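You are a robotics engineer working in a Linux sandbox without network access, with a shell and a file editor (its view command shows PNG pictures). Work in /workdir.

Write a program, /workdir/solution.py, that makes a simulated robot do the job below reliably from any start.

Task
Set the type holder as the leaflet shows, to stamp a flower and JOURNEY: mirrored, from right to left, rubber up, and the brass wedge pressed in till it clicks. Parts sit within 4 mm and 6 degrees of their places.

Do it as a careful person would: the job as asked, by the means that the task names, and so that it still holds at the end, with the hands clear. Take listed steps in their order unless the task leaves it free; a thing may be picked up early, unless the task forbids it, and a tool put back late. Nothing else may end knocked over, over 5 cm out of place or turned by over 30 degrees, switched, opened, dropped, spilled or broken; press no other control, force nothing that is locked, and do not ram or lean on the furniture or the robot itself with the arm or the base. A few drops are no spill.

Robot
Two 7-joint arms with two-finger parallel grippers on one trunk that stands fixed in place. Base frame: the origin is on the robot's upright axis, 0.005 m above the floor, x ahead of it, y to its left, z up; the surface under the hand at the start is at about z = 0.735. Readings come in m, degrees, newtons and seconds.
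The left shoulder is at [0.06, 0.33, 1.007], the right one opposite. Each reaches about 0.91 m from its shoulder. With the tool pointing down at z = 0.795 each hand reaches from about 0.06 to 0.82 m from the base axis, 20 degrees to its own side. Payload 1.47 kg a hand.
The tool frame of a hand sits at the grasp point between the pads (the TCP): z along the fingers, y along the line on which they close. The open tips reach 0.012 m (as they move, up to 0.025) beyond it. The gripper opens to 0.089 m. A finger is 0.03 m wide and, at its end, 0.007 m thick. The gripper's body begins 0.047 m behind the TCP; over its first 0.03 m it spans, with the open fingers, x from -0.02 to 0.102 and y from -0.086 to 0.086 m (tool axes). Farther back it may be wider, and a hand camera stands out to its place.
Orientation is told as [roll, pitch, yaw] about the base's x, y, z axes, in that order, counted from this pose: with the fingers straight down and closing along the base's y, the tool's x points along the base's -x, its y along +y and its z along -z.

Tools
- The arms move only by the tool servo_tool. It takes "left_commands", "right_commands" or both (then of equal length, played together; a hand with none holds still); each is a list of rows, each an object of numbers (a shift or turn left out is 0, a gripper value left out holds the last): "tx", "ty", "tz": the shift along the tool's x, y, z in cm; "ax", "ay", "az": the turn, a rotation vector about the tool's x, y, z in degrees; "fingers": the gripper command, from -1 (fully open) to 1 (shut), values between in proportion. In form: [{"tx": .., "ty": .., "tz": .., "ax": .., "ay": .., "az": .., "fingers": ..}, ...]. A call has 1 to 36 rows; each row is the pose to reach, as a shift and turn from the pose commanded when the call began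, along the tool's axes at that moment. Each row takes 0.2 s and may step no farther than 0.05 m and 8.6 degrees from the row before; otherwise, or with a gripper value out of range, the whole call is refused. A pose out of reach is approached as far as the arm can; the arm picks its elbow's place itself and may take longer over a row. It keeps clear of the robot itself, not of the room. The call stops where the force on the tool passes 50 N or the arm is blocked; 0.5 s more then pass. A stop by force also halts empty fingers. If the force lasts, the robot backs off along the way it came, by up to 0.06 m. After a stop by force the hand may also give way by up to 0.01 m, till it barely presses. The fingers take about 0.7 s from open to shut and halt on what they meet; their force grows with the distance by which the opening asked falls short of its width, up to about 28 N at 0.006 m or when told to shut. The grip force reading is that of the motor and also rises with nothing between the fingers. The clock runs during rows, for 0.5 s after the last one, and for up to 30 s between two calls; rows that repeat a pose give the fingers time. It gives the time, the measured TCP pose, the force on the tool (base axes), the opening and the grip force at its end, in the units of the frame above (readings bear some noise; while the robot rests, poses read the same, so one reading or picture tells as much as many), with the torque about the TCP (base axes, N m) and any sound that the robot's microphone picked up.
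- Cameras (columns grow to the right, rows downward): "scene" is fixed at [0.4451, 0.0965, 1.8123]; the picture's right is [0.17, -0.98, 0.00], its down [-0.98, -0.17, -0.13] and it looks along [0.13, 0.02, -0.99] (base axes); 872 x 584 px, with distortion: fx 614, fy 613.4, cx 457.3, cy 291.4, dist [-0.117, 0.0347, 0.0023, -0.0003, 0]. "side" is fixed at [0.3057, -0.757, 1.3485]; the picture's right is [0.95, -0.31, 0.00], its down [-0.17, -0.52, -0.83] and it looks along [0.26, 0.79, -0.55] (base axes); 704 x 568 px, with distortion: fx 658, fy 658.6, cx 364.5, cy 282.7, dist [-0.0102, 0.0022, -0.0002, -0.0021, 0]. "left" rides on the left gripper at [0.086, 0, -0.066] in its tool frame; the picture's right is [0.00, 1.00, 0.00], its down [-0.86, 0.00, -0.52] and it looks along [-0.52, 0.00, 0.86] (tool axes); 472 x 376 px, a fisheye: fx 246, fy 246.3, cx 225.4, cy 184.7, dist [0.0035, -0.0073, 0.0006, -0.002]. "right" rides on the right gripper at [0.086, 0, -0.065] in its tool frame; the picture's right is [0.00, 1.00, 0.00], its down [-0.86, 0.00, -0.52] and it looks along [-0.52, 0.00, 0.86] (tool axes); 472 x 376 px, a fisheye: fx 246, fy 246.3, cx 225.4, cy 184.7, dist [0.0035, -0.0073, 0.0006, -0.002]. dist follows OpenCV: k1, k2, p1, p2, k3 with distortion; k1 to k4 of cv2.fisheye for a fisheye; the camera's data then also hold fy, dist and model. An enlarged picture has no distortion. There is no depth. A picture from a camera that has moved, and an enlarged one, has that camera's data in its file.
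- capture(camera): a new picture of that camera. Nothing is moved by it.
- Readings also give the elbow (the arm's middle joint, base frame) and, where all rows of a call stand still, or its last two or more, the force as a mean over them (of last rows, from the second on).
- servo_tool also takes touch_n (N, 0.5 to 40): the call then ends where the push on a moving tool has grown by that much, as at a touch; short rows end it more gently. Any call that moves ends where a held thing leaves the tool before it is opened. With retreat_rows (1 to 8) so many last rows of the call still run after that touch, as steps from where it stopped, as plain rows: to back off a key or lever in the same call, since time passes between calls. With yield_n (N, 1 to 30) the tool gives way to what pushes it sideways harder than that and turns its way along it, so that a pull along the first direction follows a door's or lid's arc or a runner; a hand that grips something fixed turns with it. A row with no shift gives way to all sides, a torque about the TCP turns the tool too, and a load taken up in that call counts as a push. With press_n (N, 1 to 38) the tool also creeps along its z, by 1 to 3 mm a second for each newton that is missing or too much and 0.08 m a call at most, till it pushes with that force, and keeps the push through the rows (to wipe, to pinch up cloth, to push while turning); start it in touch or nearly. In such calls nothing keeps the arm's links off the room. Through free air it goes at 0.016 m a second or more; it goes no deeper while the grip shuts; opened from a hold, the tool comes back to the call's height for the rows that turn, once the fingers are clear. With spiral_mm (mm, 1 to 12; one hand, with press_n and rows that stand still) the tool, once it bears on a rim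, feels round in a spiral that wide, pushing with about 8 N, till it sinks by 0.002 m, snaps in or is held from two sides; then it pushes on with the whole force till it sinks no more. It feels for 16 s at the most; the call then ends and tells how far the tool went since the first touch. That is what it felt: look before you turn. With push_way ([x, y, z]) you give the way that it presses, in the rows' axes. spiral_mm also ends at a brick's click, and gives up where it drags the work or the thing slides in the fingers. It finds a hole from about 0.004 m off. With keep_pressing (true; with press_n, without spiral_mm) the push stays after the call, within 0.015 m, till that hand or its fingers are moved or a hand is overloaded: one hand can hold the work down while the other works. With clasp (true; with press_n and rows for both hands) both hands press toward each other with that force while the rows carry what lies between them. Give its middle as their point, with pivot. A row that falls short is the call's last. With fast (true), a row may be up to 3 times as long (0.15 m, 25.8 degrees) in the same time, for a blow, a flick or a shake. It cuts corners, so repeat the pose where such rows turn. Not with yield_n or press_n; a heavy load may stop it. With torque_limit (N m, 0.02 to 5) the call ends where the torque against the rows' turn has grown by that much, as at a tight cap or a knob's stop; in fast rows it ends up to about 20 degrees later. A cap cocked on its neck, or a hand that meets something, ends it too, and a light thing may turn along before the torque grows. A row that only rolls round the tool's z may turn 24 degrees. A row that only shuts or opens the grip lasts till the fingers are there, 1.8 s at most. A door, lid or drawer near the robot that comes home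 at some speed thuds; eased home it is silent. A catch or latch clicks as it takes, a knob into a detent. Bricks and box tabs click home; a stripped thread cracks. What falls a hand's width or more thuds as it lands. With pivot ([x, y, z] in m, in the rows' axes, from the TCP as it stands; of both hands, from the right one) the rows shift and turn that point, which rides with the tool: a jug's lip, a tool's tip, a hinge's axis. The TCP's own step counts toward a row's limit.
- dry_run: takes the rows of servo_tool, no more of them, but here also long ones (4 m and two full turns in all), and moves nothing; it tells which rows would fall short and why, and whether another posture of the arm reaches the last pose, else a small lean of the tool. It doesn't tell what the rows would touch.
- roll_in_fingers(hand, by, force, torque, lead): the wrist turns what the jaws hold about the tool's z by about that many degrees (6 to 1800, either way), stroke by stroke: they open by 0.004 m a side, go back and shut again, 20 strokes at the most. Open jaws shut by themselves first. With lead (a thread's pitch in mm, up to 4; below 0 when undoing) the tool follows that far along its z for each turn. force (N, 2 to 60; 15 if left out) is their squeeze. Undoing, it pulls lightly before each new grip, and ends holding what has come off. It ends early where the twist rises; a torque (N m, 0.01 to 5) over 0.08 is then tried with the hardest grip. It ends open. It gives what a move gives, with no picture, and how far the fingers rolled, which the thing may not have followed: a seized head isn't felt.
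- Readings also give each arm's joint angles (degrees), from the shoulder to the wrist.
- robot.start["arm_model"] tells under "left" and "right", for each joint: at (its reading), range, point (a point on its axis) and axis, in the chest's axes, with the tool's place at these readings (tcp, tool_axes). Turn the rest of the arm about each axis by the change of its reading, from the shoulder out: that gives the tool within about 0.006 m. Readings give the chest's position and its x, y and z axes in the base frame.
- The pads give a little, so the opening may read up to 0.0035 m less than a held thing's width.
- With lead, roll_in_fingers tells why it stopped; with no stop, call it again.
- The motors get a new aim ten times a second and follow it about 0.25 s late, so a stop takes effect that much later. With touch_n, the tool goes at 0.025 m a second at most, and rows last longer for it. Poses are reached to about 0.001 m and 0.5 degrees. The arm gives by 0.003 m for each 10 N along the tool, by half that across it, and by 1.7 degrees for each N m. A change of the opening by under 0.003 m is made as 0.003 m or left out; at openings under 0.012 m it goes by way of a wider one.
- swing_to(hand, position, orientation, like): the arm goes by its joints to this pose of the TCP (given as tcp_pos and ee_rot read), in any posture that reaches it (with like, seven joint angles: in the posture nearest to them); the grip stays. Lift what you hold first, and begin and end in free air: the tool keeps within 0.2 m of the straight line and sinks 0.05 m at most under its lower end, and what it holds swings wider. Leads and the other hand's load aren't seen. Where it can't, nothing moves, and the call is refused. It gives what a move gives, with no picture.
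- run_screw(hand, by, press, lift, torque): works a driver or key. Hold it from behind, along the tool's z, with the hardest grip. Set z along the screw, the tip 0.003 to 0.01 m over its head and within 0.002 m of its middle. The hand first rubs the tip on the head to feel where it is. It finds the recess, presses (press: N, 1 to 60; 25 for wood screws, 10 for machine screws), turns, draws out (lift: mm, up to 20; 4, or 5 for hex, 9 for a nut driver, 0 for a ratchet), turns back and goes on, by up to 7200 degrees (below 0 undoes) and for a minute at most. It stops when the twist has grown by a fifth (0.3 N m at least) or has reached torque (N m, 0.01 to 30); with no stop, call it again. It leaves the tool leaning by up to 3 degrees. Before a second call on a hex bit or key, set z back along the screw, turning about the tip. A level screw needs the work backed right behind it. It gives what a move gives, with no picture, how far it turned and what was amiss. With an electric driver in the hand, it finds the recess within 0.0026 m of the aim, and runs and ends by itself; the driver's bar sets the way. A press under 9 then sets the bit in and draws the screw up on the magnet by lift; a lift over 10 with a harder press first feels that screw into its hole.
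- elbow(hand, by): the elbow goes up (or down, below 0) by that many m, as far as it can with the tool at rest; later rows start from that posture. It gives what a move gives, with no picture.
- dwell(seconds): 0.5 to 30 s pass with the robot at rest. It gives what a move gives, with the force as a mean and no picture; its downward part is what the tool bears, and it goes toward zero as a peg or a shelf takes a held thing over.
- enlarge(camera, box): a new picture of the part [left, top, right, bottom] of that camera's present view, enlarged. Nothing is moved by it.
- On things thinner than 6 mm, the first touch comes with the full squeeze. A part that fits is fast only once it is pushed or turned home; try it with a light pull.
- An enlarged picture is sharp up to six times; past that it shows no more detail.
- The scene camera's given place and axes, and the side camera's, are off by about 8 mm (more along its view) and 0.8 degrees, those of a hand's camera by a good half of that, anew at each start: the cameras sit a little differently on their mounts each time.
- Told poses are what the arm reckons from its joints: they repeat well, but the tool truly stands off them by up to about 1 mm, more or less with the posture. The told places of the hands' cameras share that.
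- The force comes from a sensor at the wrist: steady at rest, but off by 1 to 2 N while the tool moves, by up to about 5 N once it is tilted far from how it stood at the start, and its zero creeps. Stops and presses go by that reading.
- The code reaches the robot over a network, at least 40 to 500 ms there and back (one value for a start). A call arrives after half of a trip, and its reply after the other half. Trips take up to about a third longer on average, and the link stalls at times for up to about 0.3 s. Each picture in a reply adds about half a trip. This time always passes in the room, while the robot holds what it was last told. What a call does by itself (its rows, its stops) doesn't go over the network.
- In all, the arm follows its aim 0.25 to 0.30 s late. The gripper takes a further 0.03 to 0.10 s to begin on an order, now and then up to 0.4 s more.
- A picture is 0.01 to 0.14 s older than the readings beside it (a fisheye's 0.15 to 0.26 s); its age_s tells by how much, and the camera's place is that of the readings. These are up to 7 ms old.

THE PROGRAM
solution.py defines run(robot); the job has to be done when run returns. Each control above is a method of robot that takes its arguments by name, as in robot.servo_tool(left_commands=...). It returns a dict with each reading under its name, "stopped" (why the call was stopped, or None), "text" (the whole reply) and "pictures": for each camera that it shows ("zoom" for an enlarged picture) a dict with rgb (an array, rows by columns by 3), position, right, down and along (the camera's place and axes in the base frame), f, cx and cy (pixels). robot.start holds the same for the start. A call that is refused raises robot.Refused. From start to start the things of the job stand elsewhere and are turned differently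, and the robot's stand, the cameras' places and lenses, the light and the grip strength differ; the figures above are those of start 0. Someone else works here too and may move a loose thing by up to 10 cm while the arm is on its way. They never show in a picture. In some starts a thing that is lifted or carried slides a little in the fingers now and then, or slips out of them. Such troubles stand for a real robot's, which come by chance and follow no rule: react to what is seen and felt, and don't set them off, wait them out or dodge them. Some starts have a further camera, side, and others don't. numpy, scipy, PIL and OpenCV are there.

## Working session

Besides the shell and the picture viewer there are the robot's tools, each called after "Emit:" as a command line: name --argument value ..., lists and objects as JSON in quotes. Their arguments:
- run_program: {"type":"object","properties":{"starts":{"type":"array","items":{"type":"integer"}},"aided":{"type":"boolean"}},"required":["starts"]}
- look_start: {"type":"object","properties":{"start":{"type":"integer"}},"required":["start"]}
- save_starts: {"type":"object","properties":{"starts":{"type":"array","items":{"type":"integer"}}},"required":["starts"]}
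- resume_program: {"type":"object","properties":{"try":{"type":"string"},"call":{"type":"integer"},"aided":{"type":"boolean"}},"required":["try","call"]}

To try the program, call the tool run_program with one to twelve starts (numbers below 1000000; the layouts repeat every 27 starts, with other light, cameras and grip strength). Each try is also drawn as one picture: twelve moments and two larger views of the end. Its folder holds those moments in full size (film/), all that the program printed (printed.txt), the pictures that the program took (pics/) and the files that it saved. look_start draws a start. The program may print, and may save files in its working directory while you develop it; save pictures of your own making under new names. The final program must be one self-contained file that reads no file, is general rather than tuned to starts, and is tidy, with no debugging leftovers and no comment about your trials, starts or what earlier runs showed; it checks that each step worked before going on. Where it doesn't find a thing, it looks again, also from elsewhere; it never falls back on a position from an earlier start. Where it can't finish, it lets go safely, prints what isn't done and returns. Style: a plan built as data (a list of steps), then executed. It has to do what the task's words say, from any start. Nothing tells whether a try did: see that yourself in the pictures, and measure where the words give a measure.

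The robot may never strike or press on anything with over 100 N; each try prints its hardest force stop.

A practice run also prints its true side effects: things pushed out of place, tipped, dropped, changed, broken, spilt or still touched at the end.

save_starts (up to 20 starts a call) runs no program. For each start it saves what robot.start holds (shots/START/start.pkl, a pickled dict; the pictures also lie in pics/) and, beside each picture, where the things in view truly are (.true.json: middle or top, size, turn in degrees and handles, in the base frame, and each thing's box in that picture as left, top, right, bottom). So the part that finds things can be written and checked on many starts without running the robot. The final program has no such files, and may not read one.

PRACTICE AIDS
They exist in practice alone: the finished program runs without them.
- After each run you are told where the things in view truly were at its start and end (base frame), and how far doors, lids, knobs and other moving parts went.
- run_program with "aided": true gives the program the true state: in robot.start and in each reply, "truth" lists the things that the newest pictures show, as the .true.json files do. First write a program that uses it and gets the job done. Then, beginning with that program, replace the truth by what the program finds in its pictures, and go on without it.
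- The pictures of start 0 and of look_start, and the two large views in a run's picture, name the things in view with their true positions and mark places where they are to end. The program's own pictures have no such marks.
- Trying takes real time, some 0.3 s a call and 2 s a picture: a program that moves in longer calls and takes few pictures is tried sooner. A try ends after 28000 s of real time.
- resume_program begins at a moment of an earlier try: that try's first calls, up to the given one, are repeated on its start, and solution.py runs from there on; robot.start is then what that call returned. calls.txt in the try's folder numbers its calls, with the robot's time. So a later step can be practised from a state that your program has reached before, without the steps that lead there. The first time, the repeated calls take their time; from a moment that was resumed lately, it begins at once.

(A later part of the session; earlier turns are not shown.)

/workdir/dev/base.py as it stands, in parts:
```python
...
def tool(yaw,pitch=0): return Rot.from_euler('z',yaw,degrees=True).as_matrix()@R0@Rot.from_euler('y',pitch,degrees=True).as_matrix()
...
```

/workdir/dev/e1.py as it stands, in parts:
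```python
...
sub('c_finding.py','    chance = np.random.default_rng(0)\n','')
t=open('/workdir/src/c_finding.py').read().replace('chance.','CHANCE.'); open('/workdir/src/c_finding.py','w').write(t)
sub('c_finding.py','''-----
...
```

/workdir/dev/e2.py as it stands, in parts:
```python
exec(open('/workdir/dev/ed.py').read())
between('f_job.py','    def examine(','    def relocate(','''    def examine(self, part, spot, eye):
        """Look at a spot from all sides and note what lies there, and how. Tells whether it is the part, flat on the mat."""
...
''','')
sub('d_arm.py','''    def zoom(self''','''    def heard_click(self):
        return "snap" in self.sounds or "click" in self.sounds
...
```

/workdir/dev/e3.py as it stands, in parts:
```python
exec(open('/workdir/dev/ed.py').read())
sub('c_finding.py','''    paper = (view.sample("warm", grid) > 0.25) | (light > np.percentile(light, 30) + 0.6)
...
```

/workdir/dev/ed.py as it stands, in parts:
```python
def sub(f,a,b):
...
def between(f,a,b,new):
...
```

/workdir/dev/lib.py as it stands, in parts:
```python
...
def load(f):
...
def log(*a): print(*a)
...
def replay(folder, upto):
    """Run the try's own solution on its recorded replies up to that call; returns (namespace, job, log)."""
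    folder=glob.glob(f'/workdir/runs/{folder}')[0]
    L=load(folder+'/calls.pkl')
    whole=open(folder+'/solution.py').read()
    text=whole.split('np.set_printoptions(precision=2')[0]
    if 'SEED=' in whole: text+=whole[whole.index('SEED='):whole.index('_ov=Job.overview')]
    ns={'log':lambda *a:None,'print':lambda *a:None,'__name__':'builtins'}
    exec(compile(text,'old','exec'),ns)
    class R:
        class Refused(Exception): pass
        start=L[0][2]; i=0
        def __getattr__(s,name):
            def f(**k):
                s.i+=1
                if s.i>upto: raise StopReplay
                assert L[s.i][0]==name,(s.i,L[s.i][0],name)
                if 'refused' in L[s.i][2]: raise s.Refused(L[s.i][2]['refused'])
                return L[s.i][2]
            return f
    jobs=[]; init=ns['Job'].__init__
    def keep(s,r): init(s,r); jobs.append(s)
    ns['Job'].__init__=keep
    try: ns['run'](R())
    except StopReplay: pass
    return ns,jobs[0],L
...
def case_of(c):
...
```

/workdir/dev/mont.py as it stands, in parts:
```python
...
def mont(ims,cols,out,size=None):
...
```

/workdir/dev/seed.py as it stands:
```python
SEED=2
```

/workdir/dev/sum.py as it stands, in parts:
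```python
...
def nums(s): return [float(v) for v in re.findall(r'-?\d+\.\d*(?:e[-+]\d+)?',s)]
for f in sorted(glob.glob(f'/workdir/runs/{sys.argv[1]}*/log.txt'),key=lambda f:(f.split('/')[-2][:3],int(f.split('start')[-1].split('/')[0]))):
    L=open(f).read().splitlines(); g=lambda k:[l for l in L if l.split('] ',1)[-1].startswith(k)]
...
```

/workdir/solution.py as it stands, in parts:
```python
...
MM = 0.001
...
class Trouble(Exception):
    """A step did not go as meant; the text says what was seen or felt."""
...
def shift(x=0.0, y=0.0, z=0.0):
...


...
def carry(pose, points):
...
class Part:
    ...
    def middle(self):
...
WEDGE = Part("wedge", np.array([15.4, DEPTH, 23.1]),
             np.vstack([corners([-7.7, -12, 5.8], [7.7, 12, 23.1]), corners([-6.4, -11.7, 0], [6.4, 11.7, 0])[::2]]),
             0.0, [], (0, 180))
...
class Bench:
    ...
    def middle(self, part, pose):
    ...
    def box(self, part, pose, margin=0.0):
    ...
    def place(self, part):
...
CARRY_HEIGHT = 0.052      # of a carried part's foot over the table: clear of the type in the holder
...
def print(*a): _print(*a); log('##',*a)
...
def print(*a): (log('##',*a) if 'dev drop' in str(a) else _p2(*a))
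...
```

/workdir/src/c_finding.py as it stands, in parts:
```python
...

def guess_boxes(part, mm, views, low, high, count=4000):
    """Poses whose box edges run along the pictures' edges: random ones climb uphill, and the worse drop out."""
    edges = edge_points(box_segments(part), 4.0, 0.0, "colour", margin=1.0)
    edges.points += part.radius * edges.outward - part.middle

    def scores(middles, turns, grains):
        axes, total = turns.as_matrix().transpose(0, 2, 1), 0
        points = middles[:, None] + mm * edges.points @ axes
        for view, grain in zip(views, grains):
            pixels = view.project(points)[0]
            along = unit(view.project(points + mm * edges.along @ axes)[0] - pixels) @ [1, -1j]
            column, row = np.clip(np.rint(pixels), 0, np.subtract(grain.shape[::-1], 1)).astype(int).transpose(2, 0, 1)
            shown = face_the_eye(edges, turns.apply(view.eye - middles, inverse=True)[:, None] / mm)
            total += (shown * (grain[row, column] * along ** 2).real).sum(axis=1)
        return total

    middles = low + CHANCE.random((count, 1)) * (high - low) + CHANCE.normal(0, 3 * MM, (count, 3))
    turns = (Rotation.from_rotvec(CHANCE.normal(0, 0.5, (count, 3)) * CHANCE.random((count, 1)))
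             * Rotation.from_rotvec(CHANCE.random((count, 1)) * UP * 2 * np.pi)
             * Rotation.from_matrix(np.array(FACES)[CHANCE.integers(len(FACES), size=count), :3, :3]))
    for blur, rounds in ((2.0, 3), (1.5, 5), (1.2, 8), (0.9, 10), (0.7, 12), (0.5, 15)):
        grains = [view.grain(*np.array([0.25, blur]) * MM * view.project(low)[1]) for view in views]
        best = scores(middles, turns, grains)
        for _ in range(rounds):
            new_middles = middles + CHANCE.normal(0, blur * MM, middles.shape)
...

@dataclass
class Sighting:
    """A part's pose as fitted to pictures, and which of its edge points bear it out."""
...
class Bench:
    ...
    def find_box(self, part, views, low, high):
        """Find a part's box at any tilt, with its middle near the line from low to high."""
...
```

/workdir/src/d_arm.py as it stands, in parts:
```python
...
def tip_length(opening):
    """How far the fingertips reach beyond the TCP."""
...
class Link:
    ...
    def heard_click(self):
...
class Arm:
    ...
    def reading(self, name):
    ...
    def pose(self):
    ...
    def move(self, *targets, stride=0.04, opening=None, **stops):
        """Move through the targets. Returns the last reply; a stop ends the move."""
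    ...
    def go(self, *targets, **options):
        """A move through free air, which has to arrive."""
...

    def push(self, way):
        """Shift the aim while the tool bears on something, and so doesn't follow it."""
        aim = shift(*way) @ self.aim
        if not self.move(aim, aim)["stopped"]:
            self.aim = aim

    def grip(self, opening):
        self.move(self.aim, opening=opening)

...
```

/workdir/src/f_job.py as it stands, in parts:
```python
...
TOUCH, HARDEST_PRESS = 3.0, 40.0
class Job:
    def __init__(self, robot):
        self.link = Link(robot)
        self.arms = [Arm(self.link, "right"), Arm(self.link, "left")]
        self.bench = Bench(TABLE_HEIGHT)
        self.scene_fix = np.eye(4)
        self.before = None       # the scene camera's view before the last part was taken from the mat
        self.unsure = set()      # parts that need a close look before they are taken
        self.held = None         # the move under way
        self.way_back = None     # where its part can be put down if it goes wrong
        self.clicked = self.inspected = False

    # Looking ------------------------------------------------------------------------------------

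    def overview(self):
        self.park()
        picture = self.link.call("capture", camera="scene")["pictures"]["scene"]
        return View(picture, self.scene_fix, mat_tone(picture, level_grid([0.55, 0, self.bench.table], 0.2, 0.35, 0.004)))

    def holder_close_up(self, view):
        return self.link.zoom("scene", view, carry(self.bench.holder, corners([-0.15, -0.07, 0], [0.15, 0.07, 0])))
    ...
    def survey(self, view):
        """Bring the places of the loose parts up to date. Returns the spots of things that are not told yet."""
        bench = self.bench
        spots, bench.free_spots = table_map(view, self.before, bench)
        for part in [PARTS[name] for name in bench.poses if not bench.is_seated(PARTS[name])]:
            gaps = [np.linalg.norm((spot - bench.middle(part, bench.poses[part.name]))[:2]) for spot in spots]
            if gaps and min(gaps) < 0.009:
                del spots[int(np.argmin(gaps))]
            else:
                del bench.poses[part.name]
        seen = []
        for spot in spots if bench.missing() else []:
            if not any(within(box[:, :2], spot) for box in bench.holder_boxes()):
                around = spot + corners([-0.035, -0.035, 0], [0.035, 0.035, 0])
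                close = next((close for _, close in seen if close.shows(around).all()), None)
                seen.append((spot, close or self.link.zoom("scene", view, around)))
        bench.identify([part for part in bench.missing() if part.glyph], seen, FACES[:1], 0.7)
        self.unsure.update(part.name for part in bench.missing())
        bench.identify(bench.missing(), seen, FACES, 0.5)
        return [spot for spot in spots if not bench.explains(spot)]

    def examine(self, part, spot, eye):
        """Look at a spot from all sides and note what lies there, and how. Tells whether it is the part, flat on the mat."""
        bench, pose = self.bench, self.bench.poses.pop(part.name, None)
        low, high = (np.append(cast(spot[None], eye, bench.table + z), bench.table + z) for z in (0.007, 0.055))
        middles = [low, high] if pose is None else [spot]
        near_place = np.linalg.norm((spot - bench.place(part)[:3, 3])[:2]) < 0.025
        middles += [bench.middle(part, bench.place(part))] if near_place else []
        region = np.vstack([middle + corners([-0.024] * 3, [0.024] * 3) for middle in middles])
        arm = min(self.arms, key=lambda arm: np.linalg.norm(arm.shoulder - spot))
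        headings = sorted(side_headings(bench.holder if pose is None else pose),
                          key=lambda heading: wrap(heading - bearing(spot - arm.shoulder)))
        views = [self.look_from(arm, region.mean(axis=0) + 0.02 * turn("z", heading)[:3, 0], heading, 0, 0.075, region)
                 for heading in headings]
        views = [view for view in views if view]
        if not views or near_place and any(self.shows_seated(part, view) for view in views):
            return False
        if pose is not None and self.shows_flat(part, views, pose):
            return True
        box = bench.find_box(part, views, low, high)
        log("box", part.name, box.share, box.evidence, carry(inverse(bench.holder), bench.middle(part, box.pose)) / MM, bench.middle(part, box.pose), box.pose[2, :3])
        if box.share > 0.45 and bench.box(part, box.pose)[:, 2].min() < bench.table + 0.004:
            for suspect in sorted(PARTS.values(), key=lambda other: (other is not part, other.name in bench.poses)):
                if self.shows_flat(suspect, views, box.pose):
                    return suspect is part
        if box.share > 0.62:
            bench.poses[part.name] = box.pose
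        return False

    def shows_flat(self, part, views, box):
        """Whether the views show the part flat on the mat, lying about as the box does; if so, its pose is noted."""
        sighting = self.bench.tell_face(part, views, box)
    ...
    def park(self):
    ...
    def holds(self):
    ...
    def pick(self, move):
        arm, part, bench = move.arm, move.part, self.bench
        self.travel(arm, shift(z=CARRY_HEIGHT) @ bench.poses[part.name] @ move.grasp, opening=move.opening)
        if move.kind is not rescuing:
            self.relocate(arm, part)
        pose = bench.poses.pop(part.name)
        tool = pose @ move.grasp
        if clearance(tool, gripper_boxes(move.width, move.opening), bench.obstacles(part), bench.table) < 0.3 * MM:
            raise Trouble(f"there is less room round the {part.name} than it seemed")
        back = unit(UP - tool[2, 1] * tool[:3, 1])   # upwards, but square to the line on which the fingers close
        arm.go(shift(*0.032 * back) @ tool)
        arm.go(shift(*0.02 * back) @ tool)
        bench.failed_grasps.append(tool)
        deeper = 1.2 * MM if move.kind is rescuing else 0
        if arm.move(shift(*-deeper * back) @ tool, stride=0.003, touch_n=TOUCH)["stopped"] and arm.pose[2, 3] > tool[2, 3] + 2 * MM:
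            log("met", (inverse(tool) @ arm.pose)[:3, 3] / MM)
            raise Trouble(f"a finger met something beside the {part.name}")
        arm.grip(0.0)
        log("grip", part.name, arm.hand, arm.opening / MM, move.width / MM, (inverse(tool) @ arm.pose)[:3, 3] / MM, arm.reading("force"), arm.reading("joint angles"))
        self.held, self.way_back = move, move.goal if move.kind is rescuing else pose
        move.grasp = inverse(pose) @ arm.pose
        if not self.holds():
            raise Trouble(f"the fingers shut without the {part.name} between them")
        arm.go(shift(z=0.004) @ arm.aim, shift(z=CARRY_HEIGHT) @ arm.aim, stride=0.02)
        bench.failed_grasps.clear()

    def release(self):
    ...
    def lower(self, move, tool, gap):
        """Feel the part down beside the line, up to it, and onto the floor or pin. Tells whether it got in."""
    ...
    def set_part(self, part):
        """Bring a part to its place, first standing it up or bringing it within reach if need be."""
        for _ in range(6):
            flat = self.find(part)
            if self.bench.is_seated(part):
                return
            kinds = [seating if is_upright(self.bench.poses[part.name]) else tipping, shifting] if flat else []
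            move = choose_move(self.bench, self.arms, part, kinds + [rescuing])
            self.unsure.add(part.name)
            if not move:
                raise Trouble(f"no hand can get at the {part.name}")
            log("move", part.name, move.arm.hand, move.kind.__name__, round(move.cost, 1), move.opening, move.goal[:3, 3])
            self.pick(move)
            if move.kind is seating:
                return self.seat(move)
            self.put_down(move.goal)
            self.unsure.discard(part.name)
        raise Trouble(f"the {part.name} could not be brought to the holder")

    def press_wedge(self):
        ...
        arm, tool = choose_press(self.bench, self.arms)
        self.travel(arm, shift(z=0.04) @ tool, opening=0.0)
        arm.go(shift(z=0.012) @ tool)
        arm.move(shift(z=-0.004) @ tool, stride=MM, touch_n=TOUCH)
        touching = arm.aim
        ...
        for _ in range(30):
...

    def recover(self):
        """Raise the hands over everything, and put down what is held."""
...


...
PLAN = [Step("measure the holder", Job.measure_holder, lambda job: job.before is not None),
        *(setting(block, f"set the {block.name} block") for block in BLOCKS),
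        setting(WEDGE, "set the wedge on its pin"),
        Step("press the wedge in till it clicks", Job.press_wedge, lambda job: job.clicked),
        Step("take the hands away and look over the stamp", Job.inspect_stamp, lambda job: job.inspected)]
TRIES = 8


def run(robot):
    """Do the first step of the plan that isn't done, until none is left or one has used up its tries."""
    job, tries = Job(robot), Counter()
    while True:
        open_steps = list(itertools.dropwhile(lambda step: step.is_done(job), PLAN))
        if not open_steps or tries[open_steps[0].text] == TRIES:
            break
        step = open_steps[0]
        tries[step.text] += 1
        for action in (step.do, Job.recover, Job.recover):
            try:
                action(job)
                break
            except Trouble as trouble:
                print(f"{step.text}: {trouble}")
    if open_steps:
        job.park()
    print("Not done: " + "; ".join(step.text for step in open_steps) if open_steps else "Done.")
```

```bash
cd /workdir && grep "\[6[6-9][0-9]\]\|\[7[0-5][0-9]\]" runs/016_start8/log.txt | grep -v "seated\|inspect\|^\[[0-9]*\]   " | cut -c1-140; grep -h "touch" runs/01[346]*/log.txt | cut -c1-60 | head -30; python3 - <<'E'
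exec(open('/workdir/dev/lib.py').read())
ims=[]
L=load('/workdir/runs/016_start8/calls.pkl')
def hand(L,a,b): return [list(L[i][2]['pictures'].values())[0]['rgb'] for i in range(a,b+1) if L[i][0]=='enlarge' and L[i][1]['camera']!='scene']
ims+=hand(L,543,554)[:4]+hand(L,700,711)[:4]+hand(L,946,957)[:1]
L=load('/workdir/runs/016_start14/calls.pkl'); ims+=hand(L,928,939)[:4]
for s in (12,15):
    L=load(f'/workdir/runs/016_start{s}/calls.pkl'); ims+=hand(L,len(L)-60,len(L)-1)[-1:]
mont(ims,5,'/workdir/my/m.png',340)
E
```

```text
[672] move E right seating 1.700 0.038 [ 0.5971 -0.0707  0.7598]
[675] relocate E 1.000 [ 0.63 -0.74  0.48] 0.605
[679] grip E right 24.400 24.340 [-0.18  0.52  0.28] [-0.2  0.4  0.2] [  3.5   9.5   2.3 139.   -0.2  31.5 -90.3]
[682] ## set the E block: dev drop
[686] truth E [0.597, -0.089, 0.802] [-26.   2.  54.] -93.000 0
[698] box E 0.404 -98 [-5.71  1.1  32.92] [ 0.5941 -0.1093  0.7809] [0.19 0.98 0.06]
[711] box E 0.545 32 [-50.09   0.89  29.17] [ 0.5986 -0.0651  0.7772] [-1.    0.08  0.01]
[711] ## set the E block: the E was not found
[715] truth E [0.597, -0.089, 0.802] [-26.   2.  54.] -93.000 0
[727] box E 0.429 -69 [-5.36 -0.79 31.46] [ 0.5922 -0.1094  0.7795] [-0.13  0.99 -0.08]
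[740] box E 0.955 691 [-26.71   1.8   54.18] [ 0.5971 -0.0885  0.8022] [-0.  0.  1.]
[740] move E right rescuing 0.200 0.030 [0.42   0.0001 0.7481]
[746] grip E right 16.100 16.085 [0.16 0.23 1.28] [0.1 0.6 0.1] [-15.3  43.5  49.7  95.6 -37.5  58.9  49.7]
[750] put [ 0.74 -0.06  0.22] [-10.3  33.3  54.5 122.  -39.3  44.2  69.6]
[755] truth E [0.421, 0.0, 0.762] [ -96. -183.   14.] -90.000 0
[756] survey E 1.680 [0.421  0.0008 0.7621] -90 1
[757] move E right seating 1.300 0.038 [ 0.5971 -0.0707  0.7598]
[274] touch right [-0.11  0.5   1.27] [0.2 0.2 0. ] 0.000
[314] touch right [-0.69  0.02  2.04] [0.3 0.4 0. ] 0.000
[296] touch right [0.14 0.76 1.43] [-0.2 -0.2  0.5] 0.000
[358] touch right [1.02 0.86 1.31] [ 0.5 -0.2  0.9] 0.000
[319] touch right [ 0.57 -0.3   1.35] [ 0.3 -0.2  0.3] 0.000
[299] touch left [-0.22 -0.03  1.66] [ 0.3 -0.3  1.2] 0.000
[998] touch right [ 0.33 -0.26  1.83] [-1.1 -0.1  0.7] 0.000
[943] touch right [ 0.5   0.28 -3.24] [0.5 0.  0.1] 0.000
[967] touch right [-0.    0.08 -3.94] [ 0.3 -0.1  0. ] 0.000
[991] touch right [-0.1   0.18 -4.54] [ 0.4 -0.4  0.1] 0.000
[1014] touch right [-0.2   0.38 -3.64] [ 0.4 -0.2  0.2] 0.00
[1037] touch right [-0.4   0.18 -4.54] [0.2 0.  0.5] 0.000
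[1061] touch right [ 0.4  -0.52 -3.54] [ 0.3  0.1 -0.1] 0.00
[1085] touch right [-0.    0.08 -2.54] [-0.6 -0.4  2.3] 0.00
[1105] touch right [ 0.3   0.08 -2.54] [ 0.8 -0.1  2.1] 0.00
[1152] touch left [-0.26 -0.09  1.29] [-0.8  0.9  1.2] 0.000
[961] touch right [-0.2  -0.45 12.01] [-0.3  0.1  0.8] 0.000
[995] touch right [-0.4   1.15 11.91] [0.6 0.5 1.6] 0.000
[1018] touch right [-0.4  -0.55 11.91] [ 0.4 -0.3  1. ] 0.00
[1041] touch right [ 0.5   0.35 11.91] [ 0.5 -0.1  0.6] 0.00
[1064] touch right [ 0.    0.55 11.91] [0.5 1.  0.9] 0.000
[1087] touch right [-0.2  -0.85 12.01] [0.5 0.1 1. ] 0.000
[1110] touch right [-0.2   0.25 12.01] [0.6 0.6 1. ] 0.000
[1133] touch right [ 0.3  -0.75 11.81] [ 0.1 -0.2  1.2] 0.00
```

View /workdir/my/m.png

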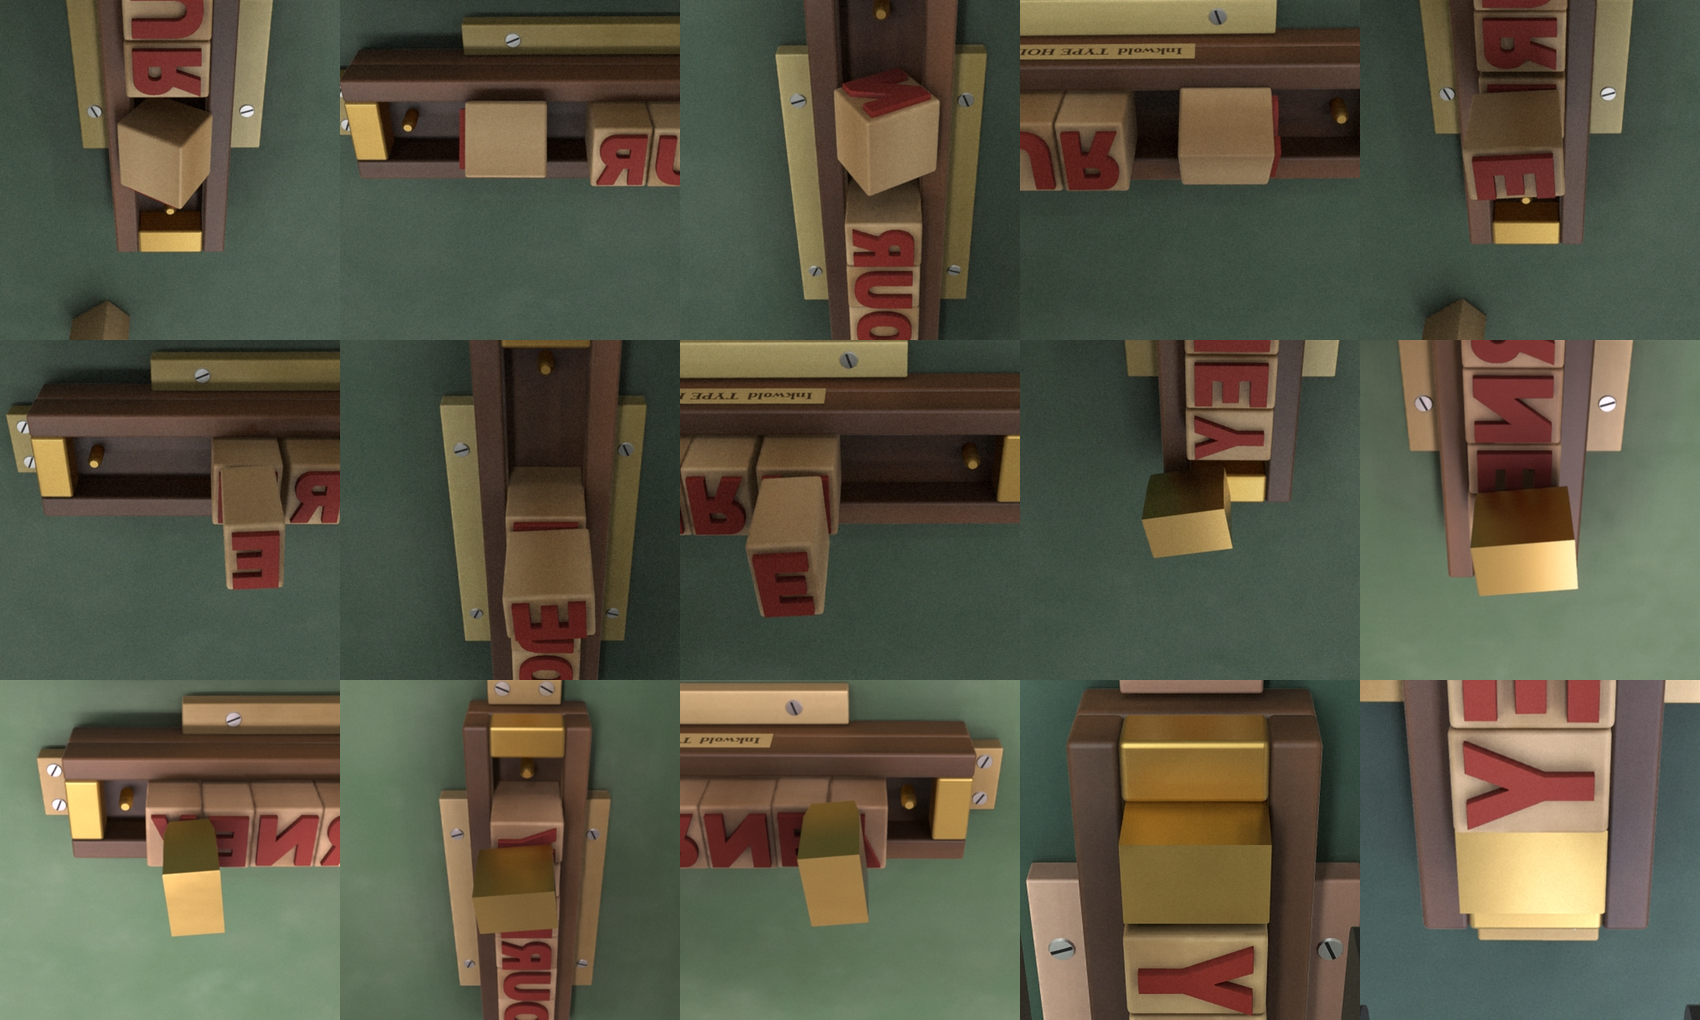

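```bash
cd /workdir && cat > dev/cases.py <<'E'
exec(open('/workdir/dev/lib.py').read())
cases=[]
for folder in sorted(glob.glob(f'/workdir/runs/{sys.argv[1]}')):
    L=load(folder+'/calls.pkl'); whole=open(folder+'/solution.py').read()
    text=whole.split('np.set_printoptions(precision=2')[0]
    if 'SEED=' in whole: text+=whole[whole.index('SEED='):whole.index('_ov=Job.overview')]
    ns={'log':lambda *a:None,'print':lambda *a:None,'__name__':'builtins'}
    exec(compile(text,'old','exec'),ns)
    class R:
        class Refused(Exception): pass
        start=L[0][2]; i=0
        def __getattr__(s,name):
            def f(**k):
                s.i+=1
                if s.i>=len(L) or L[s.i][0]!=name: raise StopReplay
                return L[s.i][2]
            return f
    r=R(); fb=ns['Bench'].find_box
    def spy(b,part,views,low,high):
        s=fb(b,part,views,low,high)
        T=[l[2]['truth'] for l in L[:r.i] if l[0]=='capture'][-1]; T=T['things'] if isinstance(T,dict) else T
        T=[t['centre'] for t in T if t['name'].startswith((part.name+' ','letter '+part.name.lower(),'brass '+part.name))]
        cases.append(dict(run=folder.split('/')[-1],call=r.i,part=part.name,truth=T[0] if T else None,bench={k:(getattr(b,k).copy() if hasattr(getattr(b,k),'copy') else getattr(b,k)) for k in ('table','scale','holder','leaflet','free_spots','poses','seated')},
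            views=[({**v.picture,'rgb':cv2.imencode('.jpg',v.picture['rgb'],[1,97])[1]},v.fix.copy(),v.tone,v.told) for v in views],low=low,high=high,pose=s.pose,
            start={k:v for k,v in L[0][2].items() if k not in('pictures','truth')}|{'pictures':{h:{**L[0][2]['pictures'][h],'rgb':None} for h in('left','right')}}))
        return s
    ns['Bench'].find_box=spy
    try: ns['run'](r)
    except StopReplay: pass
    print(folder,r.i,len(L),len(cases))
pickle.dump(cases,open(f'/workdir/dev/cases{sys.argv[2]}.pkl','wb'))
E
export OMP_NUM_THREADS=1 OPENBLAS_NUM_THREADS=1; (python3 dev/cases.py '016_start1[25]' 016a & python3 dev/cases.py '016_start*[84]' 016b; wait)
cat > dev/e4.py <<'E'
exec(open('/workdir/dev/ed.py').read())
sub('f_job.py','near_place = np.linalg.norm(','near_place = part.glyph and np.linalg.norm(')
sub('f_job.py','''            bench.poses[part.name] = box.pose
        return False
''','''            bench.poses[part.name] = box.pose
            if part is WEDGE and np.linalg.norm(bench.middle(part, box.pose) - bench.middle(part, bench.place(part))) < 0.0035:
                bench.seated.add(part.name)   # it only gets this low with the pin in its hole
        return False
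''')
sub('f_job.py','''        if arm.move(shift(*-deeper * back) @ tool, stride=0.003, touch_n=TOUCH)["stopped"] and arm.pose[2, 3] > tool[2, 3] + 2 * MM:
''','''        bite = bench.box(part, pose)[:, 2].max() - carry(tool, [0, 0, tip_length(move.width)])[2]
        touched = arm.move(shift(*-deeper * back) @ tool, stride=0.003, touch_n=TOUCH)["stopped"]
        if touched and arm.pose[2, 3] - tool[2, 3] > max(2 * MM, bite / 4):
''')
between('f_job.py','''        arm.go(shift(z=0.012) @ tool)
        arm.move(shift(z=-0.004)''','    def recover(','''        if not arm.move(shift(z=0.009) @ tool, stride=0.004, touch_n=2 * TOUCH)["stopped"]:
            arm.move(shift(z=-0.004) @ tool, stride=MM, touch_n=TOUCH)
        touching, proud = arm.aim, arm.pose[2, 3] - tool[2, 3]
        log("touch", arm.hand, (arm.pose - tool)[:3, 3] / MM, arm.reading("force"), arm.opening)
        if not -1.5 * MM < proud < 6.5 * MM:
            self.bench.seated.discard(WEDGE.name)
            raise Trouble(f"the fingertips stopped {proud / MM:.0f} mm from where the wedge's top belongs")
        for _ in range(30):
            force = arm.reading("force")
            if self.link.heard_click() or force[2] > HARDEST_PRESS or not arm.push(np.append(0.4 * force[:2], -2.0) * MM):
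                break
        self.clicked = self.link.heard_click()
        log("pressed", _, (arm.pose - tool)[:3, 3] / MM, force)
        arm.move(touching, shift(z=CARRY_HEIGHT) @ touching, stride=0.01)
        if not self.clicked:
            raise Trouble(f"the wedge did not click under {force[2]:.0f} N")

''')
between('d_arm.py','    def push(','    def grip(','''    def push(self, way):
        """Shift the aim while the tool bears on something, and so doesn't follow it. Tells whether the call ran out."""
        aim = shift(*way) @ self.aim
        stopped = self.move(aim, aim)["stopped"]
        self.aim = self.pose if stopped else aim
        return not stopped

''')
E
python3 dev/e4.py
```

```text
/workdir/runs/016_start12 1009 1010 5
/workdir/runs/016_start15 1162 1163 7
/workdir/runs/016_start14 1124 1125 3
/workdir/runs/016_start8 1155 1156 14
```

```bash
cd /workdir && cat > dev/q7.py <<'E'
exec(open('/workdir/dev/lib.py').read())
import inspect
src=open('/workdir/src/c_finding.py').read(); g=src[src.index('def guess_boxes'):src.index('@dataclass\nclass Sighting')]
sig,count=sys.argv[1],sys.argv[2]
exec(g.replace('CHANCE.normal(0, 3 * MM',f'CHANCE.normal(0, {sig} * MM').replace('count=4000',f'count={count}'))
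C=[c for f in ('016a','016b') for c in pickle.load(open(f'/workdir/dev/cases{f}.pkl','rb'))]
t=time.time(); out=[]
for c in C:
    b,views,arms,part=case_of(c); T=np.array(c['truth']); d=c['high']-c['low']
    off=np.linalg.norm(c['low']+d*np.clip((T-c['low'])@d/(d@d),0,1)-T)
    r=[]
    for k in range(2):
        s=b.find_box(part,views,c['low'],c['high']); r.append(f"{np.linalg.norm(b.middle(part,s.pose)-T)/MM:.0f}/{s.share:.2f}")
    out.append(f"{part.name}({off/MM:.0f}):"+','.join(r))
print(sig,count,round((time.time()-t)/len(C)/2,1),' '.join(out))
E
export OMP_NUM_THREADS=1 OPENBLAS_NUM_THREADS=1; (python3 dev/q7.py 3 4000 & python3 dev/q7.py 8 6000; wait)
```

```text
3 4000 4.7 flower(5):1/0.98,1/0.98 O(4):1/0.90,1/0.90 U(4):1/0.93,1/0.93 R(6):2/0.94,2/0.94 N(1):0/0.91,0/0.91 J(4):1/0.84,1/0.85 N(4):1/0.96,1/0.96 U(3):0/0.85,0/0.85 E(5):1/0.99,1/0.99 Y(3):1/0.91,1/0.87 flower(4):0/0.87,0/0.87 flower(1):1/0.99,1/0.99 O(3):0/0.90,0/0.90 R(4):0/0.92,0/0.92 N(3):1/0.89,1/0.89 N(3):1/0.92,1/0.92 N(3):1/0.91,1/0.91 E(12):1/0.94,1/0.94 E(21):32/0.60,31/0.54 E(14):28/0.40,1/0.93 E(7):1/0.95,1/0.95
8 6000 6.4 flower(5):1/0.98,1/0.98 O(4):1/0.90,1/0.90 U(4):1/0.93,1/0.93 R(6):2/0.94,2/0.94 N(1):0/0.91,0/0.91 J(4):1/0.85,1/0.85 N(4):1/0.96,1/0.96 U(3):0/0.85,0/0.84 E(5):1/0.99,1/0.99 Y(3):1/0.91,1/0.90 flower(4):0/0.89,0/0.87 flower(1):1/0.99,1/0.99 O(3):0/0.90,0/0.90 R(4):0/0.92,0/0.92 N(3):1/0.89,1/0.89 N(3):1/0.92,1/0.91 N(3):1/0.91,1/0.91 E(12):1/0.94,1/0.94 E(21):1/0.88,1/0.88 E(14):1/0.93,1/0.94 E(7):1/0.95,1/0.95
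```

```bash
cd /workdir && cat > dev/e5.py <<'E'
exec(open('/workdir/dev/ed.py').read())
sub('c_finding.py','CHANCE.normal(0, 3 * MM','CHANCE.normal(0, 8 * MM'); sub('c_finding.py','count=4000','count=6000')
sub('f_job.py','box.share > 0.62','box.share > 0.68')
sub('f_job.py','''        self.held = None


@dataclass
class Step''','''        self.held = None

    def give_up(self):
        """Set down whatever is still held right where it is, and take the hands away."""
        if self.holds():
            self.held.arm.move(shift(z=-0.15) @ self.held.arm.aim, stride=0.003, touch_n=TOUCH)
            self.release()
        self.park()


@dataclass
class Step''')
between('f_job.py','def run(robot):',None,'''def run(robot):
    """Do the first step of the plan that isn't done, until none is left or one has used up its tries."""
    job, tries = Job(robot), Counter()

    def attempt(text, action):
        try:
            action(job)
        except Trouble as trouble:
            print(f"{text}: {trouble}")
            return False
        return True

    while open_steps := [step for step in PLAN if not step.is_done(job)]:
        step = open_steps[0]
        tries[step.text] += 1
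        if tries[step.text] > TRIES or not (attempt(step.text, step.do) or any(attempt("recover", Job.recover) for _ in range(3))):
            attempt("give up", Job.give_up)
            print("Not done: " + "; ".join(step.text for step in open_steps))
            return
    print("Done.")
''')
sub('f_job.py','TRIES = 8','TRIES = 10')
E
python3 dev/e5.py; rm runs/016_*/calls.pkl; echo "SEED=3" > dev/seed.py; python3 dev/build.py dev/log.py dev/seed.py dev/drop.py && python3 -c "
import ast;ast.parse(open('/workdir/solution.py').read())"
```

```text
(no output)
```

Emit:
run_program --starts '[13,16,17,18,19,35]' --aided true

```text
start 13: the program ran to its end; ended at 1788 s after 996 calls; force stops 0; side effects: none; picture: runs/017_start13/film.png
truly, at the start (base frame, m): flower type block middle [0.531, -0.126, 0.75], turned -94.0 degrees; letter j type block middle [0.405, -0.233, 0.75], turned -15.0 degrees; letter o type block middle [0.706, -0.086, 0.75], turned -179.0 degrees; letter u type block middle [0.635, -0.398, 0.75], turned 114.0 degrees; letter r type block middle [0.651, 0.302, 0.75], turned -126.0 degrees; letter n type block middle [0.652, -0.003, 0.75], turned 27.0 degrees; letter e type block middle [0.676, -0.248, 0.75], turned 157.0 degrees; letter y type block middle [0.582, 0.162, 0.75], turned 56.0 degrees; brass wedge middle [0.584, 0.066, 0.743], turned -65.0 degrees; type holder middle [0.596, -0.086, 0.747], turned -84.0 degrees
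truly, at the end (base frame, m): flower type block middle [0.604, -0.161, 0.761], turned 96.0 degrees; letter j type block middle [0.602, -0.142, 0.761], turned -84.0 degrees; letter o type block middle [0.6, -0.123, 0.761], turned 95.0 degrees; letter u type block middle [0.598, -0.101, 0.761], turned -85.0 degrees; letter r type block middle [0.596, -0.082, 0.761], turned -85.0 degrees; letter n type block middle [0.594, -0.062, 0.761], turned 95.0 degrees; letter e type block middle [0.593, -0.043, 0.761], turned -84.0 degrees; letter y type block middle [0.591, -0.025, 0.761], turned -84.0 degrees; brass wedge middle [0.589, -0.008, 0.759], turned 96.0 degrees
set the J block: the part slipped out of the right hand
set the U block: the U is not where it was seen
set the R block: the part slipped out of the right hand
set the E block: the part slipped out of the right hand
Done.
real 1064 cpu 76

start 16: the program ran to its end; ended at 1477 s after 914 calls; force stops 0; side effects: none; picture: runs/017_start16/film.png
truly, at the start (base frame, m): flower type block middle [0.493, -0.079, 0.756], turned -32.0 degrees; letter j type block middle [0.767, -0.443, 0.756], turned 124.0 degrees; letter o type block middle [0.519, 0.235, 0.756], turned -42.0 degrees; letter u type block middle [0.501, -0.289, 0.756], turned -138.0 degrees; letter r type block middle [0.474, 0.01, 0.756], turned -31.0 degrees; letter n type block middle [0.707, -0.021, 0.756], turned -125.0 degrees; letter e type block middle [0.729, -0.27, 0.756], turned -93.0 degrees; letter y type block middle [0.379, 0.024, 0.756], turned 41.0 degrees; brass wedge middle [0.625, 0.045, 0.75], turned 3.0 degrees; type holder middle [0.621, -0.113, 0.754], turned -84.0 degrees
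truly, at the end (base frame, m): flower type block middle [0.629, -0.183, 0.768], turned -174.0 degrees; letter j type block middle [0.627, -0.165, 0.768], turned -84.0 degrees; letter o type block middle [0.625, -0.147, 0.768], turned 96.0 degrees; letter u type block middle [0.623, -0.126, 0.768], turned -84.0 degrees; letter r type block middle [0.621, -0.108, 0.768], turned -84.0 degrees; letter n type block middle [0.619, -0.089, 0.768], turned -84.0 degrees; letter e type block middle [0.618, -0.071, 0.768], turned -84.0 degrees; letter y type block middle [0.615, -0.055, 0.768], turned -84.0 degrees; brass wedge middle [0.614, -0.037, 0.765], turned 96.0 degrees
set the J block: the part slipped out of the right hand
set the U block: the part slipped out of the right hand
set the E block: the part slipped out of the right hand
Done.
real 907 cpu 54

start 17: the program ran to its end; ended at 1349 s after 803 calls; force stops 0; side effects: none; picture: runs/017_start17/film.png
truly, at the start (base frame, m): flower type block middle [0.678, -0.056, 0.758], turned -80.0 degrees; letter j type block middle [0.345, -0.109, 0.758], turned 109.0 degrees; letter o type block middle [0.534, 0.229, 0.758], turned -77.0 degrees; letter u type block middle [0.581, -0.432, 0.758], turned 19.0 degrees; letter r type block middle [0.616, 0.084, 0.758], turned 160.0 degrees; letter n type block middle [0.616, -0.033, 0.758], turned 77.0 degrees; letter e type block middle [0.658, -0.116, 0.758], turned 92.0 degrees; letter y type block middle [0.647, 0.264, 0.758], turned 97.0 degrees; brass wedge middle [0.648, 0.034, 0.752], turned -110.0 degrees; type holder middle [0.557, -0.029, 0.756], turned -90.0 degrees
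truly, at the end (base frame, m): flower type block middle [0.558, -0.1, 0.77], turned 90.0 degrees; letter j type block middle [0.558, -0.081, 0.77], turned -90.0 degrees; letter o type block middle [0.558, -0.063, 0.77], turned 90.0 degrees; letter u type block middle [0.558, -0.043, 0.77], turned -90.0 degrees; letter r type block middle [0.557, -0.024, 0.77], turned -90.0 degrees; letter n type block middle [0.557, -0.005, 0.77], turned 90.0 degrees; letter e type block middle [0.557, 0.013, 0.77], turned -90.0 degrees; letter y type block middle [0.557, 0.03, 0.77], turned -90.0 degrees; brass wedge middle [0.557, 0.046, 0.767], turned 90.0 degrees
set the flower block: the flower is not where it was seen
set the E block: the part slipped out of the right hand
set the Y block: the part slipped out of the left hand
Done.
real 842 cpu 54

start 18: the program ran to its end; ended at 1813 s after 1057 calls; force stops 0; side effects: none; picture: runs/017_start18/film.png
truly, at the start (base frame, m): flower type block middle [0.601, 0.259, 0.754], turned -17.0 degrees; letter j type block middle [0.507, -0.278, 0.754], turned 31.0 degrees; letter o type block middle [0.618, 0.13, 0.754], turned -179.0 degrees; letter u type block middle [0.592, -0.261, 0.754], turned 100.0 degrees; letter r type block middle [0.462, -0.034, 0.754], turned 22.0 degrees; letter n type block middle [0.497, -0.154, 0.754], turned -32.0 degrees; letter e type block middle [0.504, 0.06, 0.754], turned -9.0 degrees; letter y type block middle [0.714, 0.196, 0.754], turned 100.0 degrees; brass wedge middle [0.681, 0.082, 0.748], turned -32.0 degrees; type holder middle [0.59, -0.096, 0.751], turned -85.0 degrees
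truly, at the end (base frame, m): flower type block middle [0.596, -0.167, 0.765], turned 5.0 degrees; letter j type block middle [0.595, -0.149, 0.765], turned -85.0 degrees; letter o type block middle [0.593, -0.131, 0.765], turned 95.0 degrees; letter u type block middle [0.592, -0.11, 0.765], turned -85.0 degrees; letter r type block middle [0.59, -0.092, 0.765], turned -85.0 degrees; letter n type block middle [0.589, -0.072, 0.765], turned 94.0 degrees; letter e type block middle [0.587, -0.053, 0.765], turned -85.0 degrees; letter y type block middle [0.586, -0.037, 0.765], turned -85.0 degrees; brass wedge middle [0.584, -0.021, 0.763], turned 95.0 degrees
Done.
real 1095 cpu 65

start 19: the program ran to its end; ended at 874 s after 560 calls; force stops 0; side effects: none; picture: runs/017_start19/film.png
truly, at the start (base frame, m): flower type block middle [0.436, 0.045, 0.756], turned 6.0 degrees; letter j type block middle [0.652, -0.078, 0.756], turned 95.0 degrees; letter o type block middle [0.445, -0.085, 0.756], turned 121.0 degrees; letter u type block middle [0.543, -0.237, 0.756], turned 58.0 degrees; letter r type block middle [0.665, -0.15, 0.756], turned 112.0 degrees; letter n type block middle [0.399, -0.184, 0.756], turned 5.0 degrees; letter e type block middle [0.67, -0.239, 0.756], turned -102.0 degrees; letter y type block middle [0.515, 0.143, 0.756], turned 8.0 degrees; brass wedge middle [0.506, -0.022, 0.75], turned -128.0 degrees; type holder middle [0.563, -0.099, 0.754], turned -96.0 degrees; leaflet middle [0.843, -0.058, 0.871], turned -88.0 degrees
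truly, at the end (base frame, m): flower type block middle [0.556, -0.17, 0.768], turned 84.0 degrees; letter j type block middle [0.558, -0.152, 0.768], turned -96.0 degrees; letter o type block middle [0.56, -0.134, 0.768], turned -96.0 degrees; letter u type block middle [0.616, -0.132, 0.756], turned -77.0 degrees; letter r type block middle [0.665, -0.15, 0.756], turned 112.0 degrees; letter n type block middle [0.397, -0.184, 0.756], turned 4.0 degrees; letter e type block middle [0.67, -0.239, 0.756], turned -102.0 degrees; letter y type block middle [0.515, 0.143, 0.756], turned 8.0 degrees; brass wedge middle [0.506, -0.022, 0.75], turned -128.0 degrees
set the flower block: the flower is not where it was seen
set the U block: the U is not where it was seen
set the U block: the U is not where it was seen
set the U block: the U is not where it was seen
set the U block: the U is not where it was seen
set the U block: the U is not where it was seen
set the U block: the U is not where it was seen
set the U block: the U is not where it was seen
set the U block: the U is not where it was seen
set the U block: the U is not where it was seen
Not done: set the U block; set the R block; set the N block; set the E block; set the Y block; set the wedge on its pin; press the wedge in till it clicks; take the hands away and look over the stamp
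real 574 cpu 36

start 35: the program ran to its end; ended at 1681 s after 1032 calls; force stops 0; side effects: none; picture: runs/017_start35/film.png
truly, at the start (base frame, m): flower type block middle [0.491, -0.061, 0.762], turned -117.0 degrees; letter j type block middle [0.715, -0.161, 0.762], turned 114.0 degrees; letter o type block middle [0.477, -0.137, 0.762], turned -83.0 degrees; letter u type block middle [0.69, -0.366, 0.762], turned -9.0 degrees; letter r type block middle [0.696, -0.071, 0.762], turned 96.0 degrees; letter n type block middle [0.587, -0.41, 0.762], turned 33.0 degrees; letter e type block middle [0.48, -0.296, 0.762], turned -84.0 degrees; letter y type block middle [0.646, 0.052, 0.762], turned 123.0 degrees; brass wedge middle [0.806, 0.1, 0.756], turned 52.0 degrees; type holder middle [0.593, -0.115, 0.76], turned -96.0 degrees
truly, at the end (base frame, m): flower type block middle [0.585, -0.19, 0.774], turned -96.0 degrees; letter j type block middle [0.588, -0.17, 0.774], turned -96.0 degrees; letter o type block middle [0.59, -0.152, 0.774], turned -96.0 degrees; letter u type block middle [0.592, -0.13, 0.774], turned -96.0 degrees; letter r type block middle [0.594, -0.111, 0.774], turned -97.0 degrees; letter n type block middle [0.596, -0.091, 0.774], turned -97.0 degrees; letter e type block middle [0.598, -0.072, 0.774], turned -97.0 degrees; letter y type block middle [0.6, -0.056, 0.774], turned -97.0 degrees; brass wedge middle [0.601, -0.038, 0.771], turned -96.0 degrees
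set the O block: the fingers shut without the O between them
Done.
real 1024 cpu 71
```

```bash
cd /workdir && grep " U " runs/017_start19/log.txt | grep -v "inspect" | cut -c1-140 | sed -n 4,16p; grep -h relocate runs/01[67]*/log.txt | awk '$4<0.86{print $3,$4}' | sort -k2 -n | tr '\n' ';'; echo;  grep -h "examine" runs/01[67]*/log.txt | awk '$5>0.3 && $5<0.88{print $3,$4,$5}' | sort -k3 -n | tr '\n' ';'; python3 - <<'E'
exec(open('/workdir/dev/lib.py').read())
L=load('/workdir/runs/017_start19/calls.pkl')
def hand(L,a,b): return [list(L[i][2]['pictures'].values())[0]['rgb'] for i in range(a,b+1) if L[i][0]=='enlarge' and L[i][1]['camera']!='scene']
mont(hand(L,len(L)-40,len(L)-1)[-5:],5,'/workdir/my/m.png',340)
E
```

```text
[373] grip U right 23.600 23.584 [-0.47 -0.26  0.06] [-0.2 -0.4  0.4] [ -3.3  20.6  13.5 124.5  -8.2  35.8 -41.6]
[377] ## set the U block: dev drop
[381] truth U [0.616, -0.132, 0.756] [27. 56. 14.] -77.000 180
[382] survey U 1.950 [ 0.6162 -0.1319  0.7559] 103 -1
[391] examine U 3 0.905 [ 0.6163 -0.1317  0.7565] [ 0.  0. -1.]
[394] move U right tipping 2.600 0.033 [0.442  0.0565 0.7586]
[397] relocate U 0.590 [-0.15  0.88  0.11] 4.980
[397] ## set the U block: the U is not where it was seen
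[401] truth U [0.616, -0.132, 0.756] [27. 56. 14.] -77.000 180
[402] survey U 1.950 [ 0.6162 -0.1319  0.7559] 103 -1
[411] examine U 3 0.902 [ 0.6164 -0.1318  0.7564] [ 0.  0. -1.]
[414] move U right tipping 2.600 0.033 [0.45   0.0485 0.7586]
[417] relocate U 0.580 [-0.1   0.67  0.14] 4.914
U 0.000;flower 0.000;flower 0.000;U 0.520;O 0.550;U 0.550;U 0.550;U 0.570;U 0.580;U 0.580;U 0.580;U 0.580;U 0.590;flower 0.600;O 0.750;flower 0.790;flower 0.800;J 0.830;
flower 4 0.434;flower 4 0.436;flower 3 0.680;flower 3 0.776;U 4 0.800;J 3 0.814;N 4 0.828;J 4 0.867;
```

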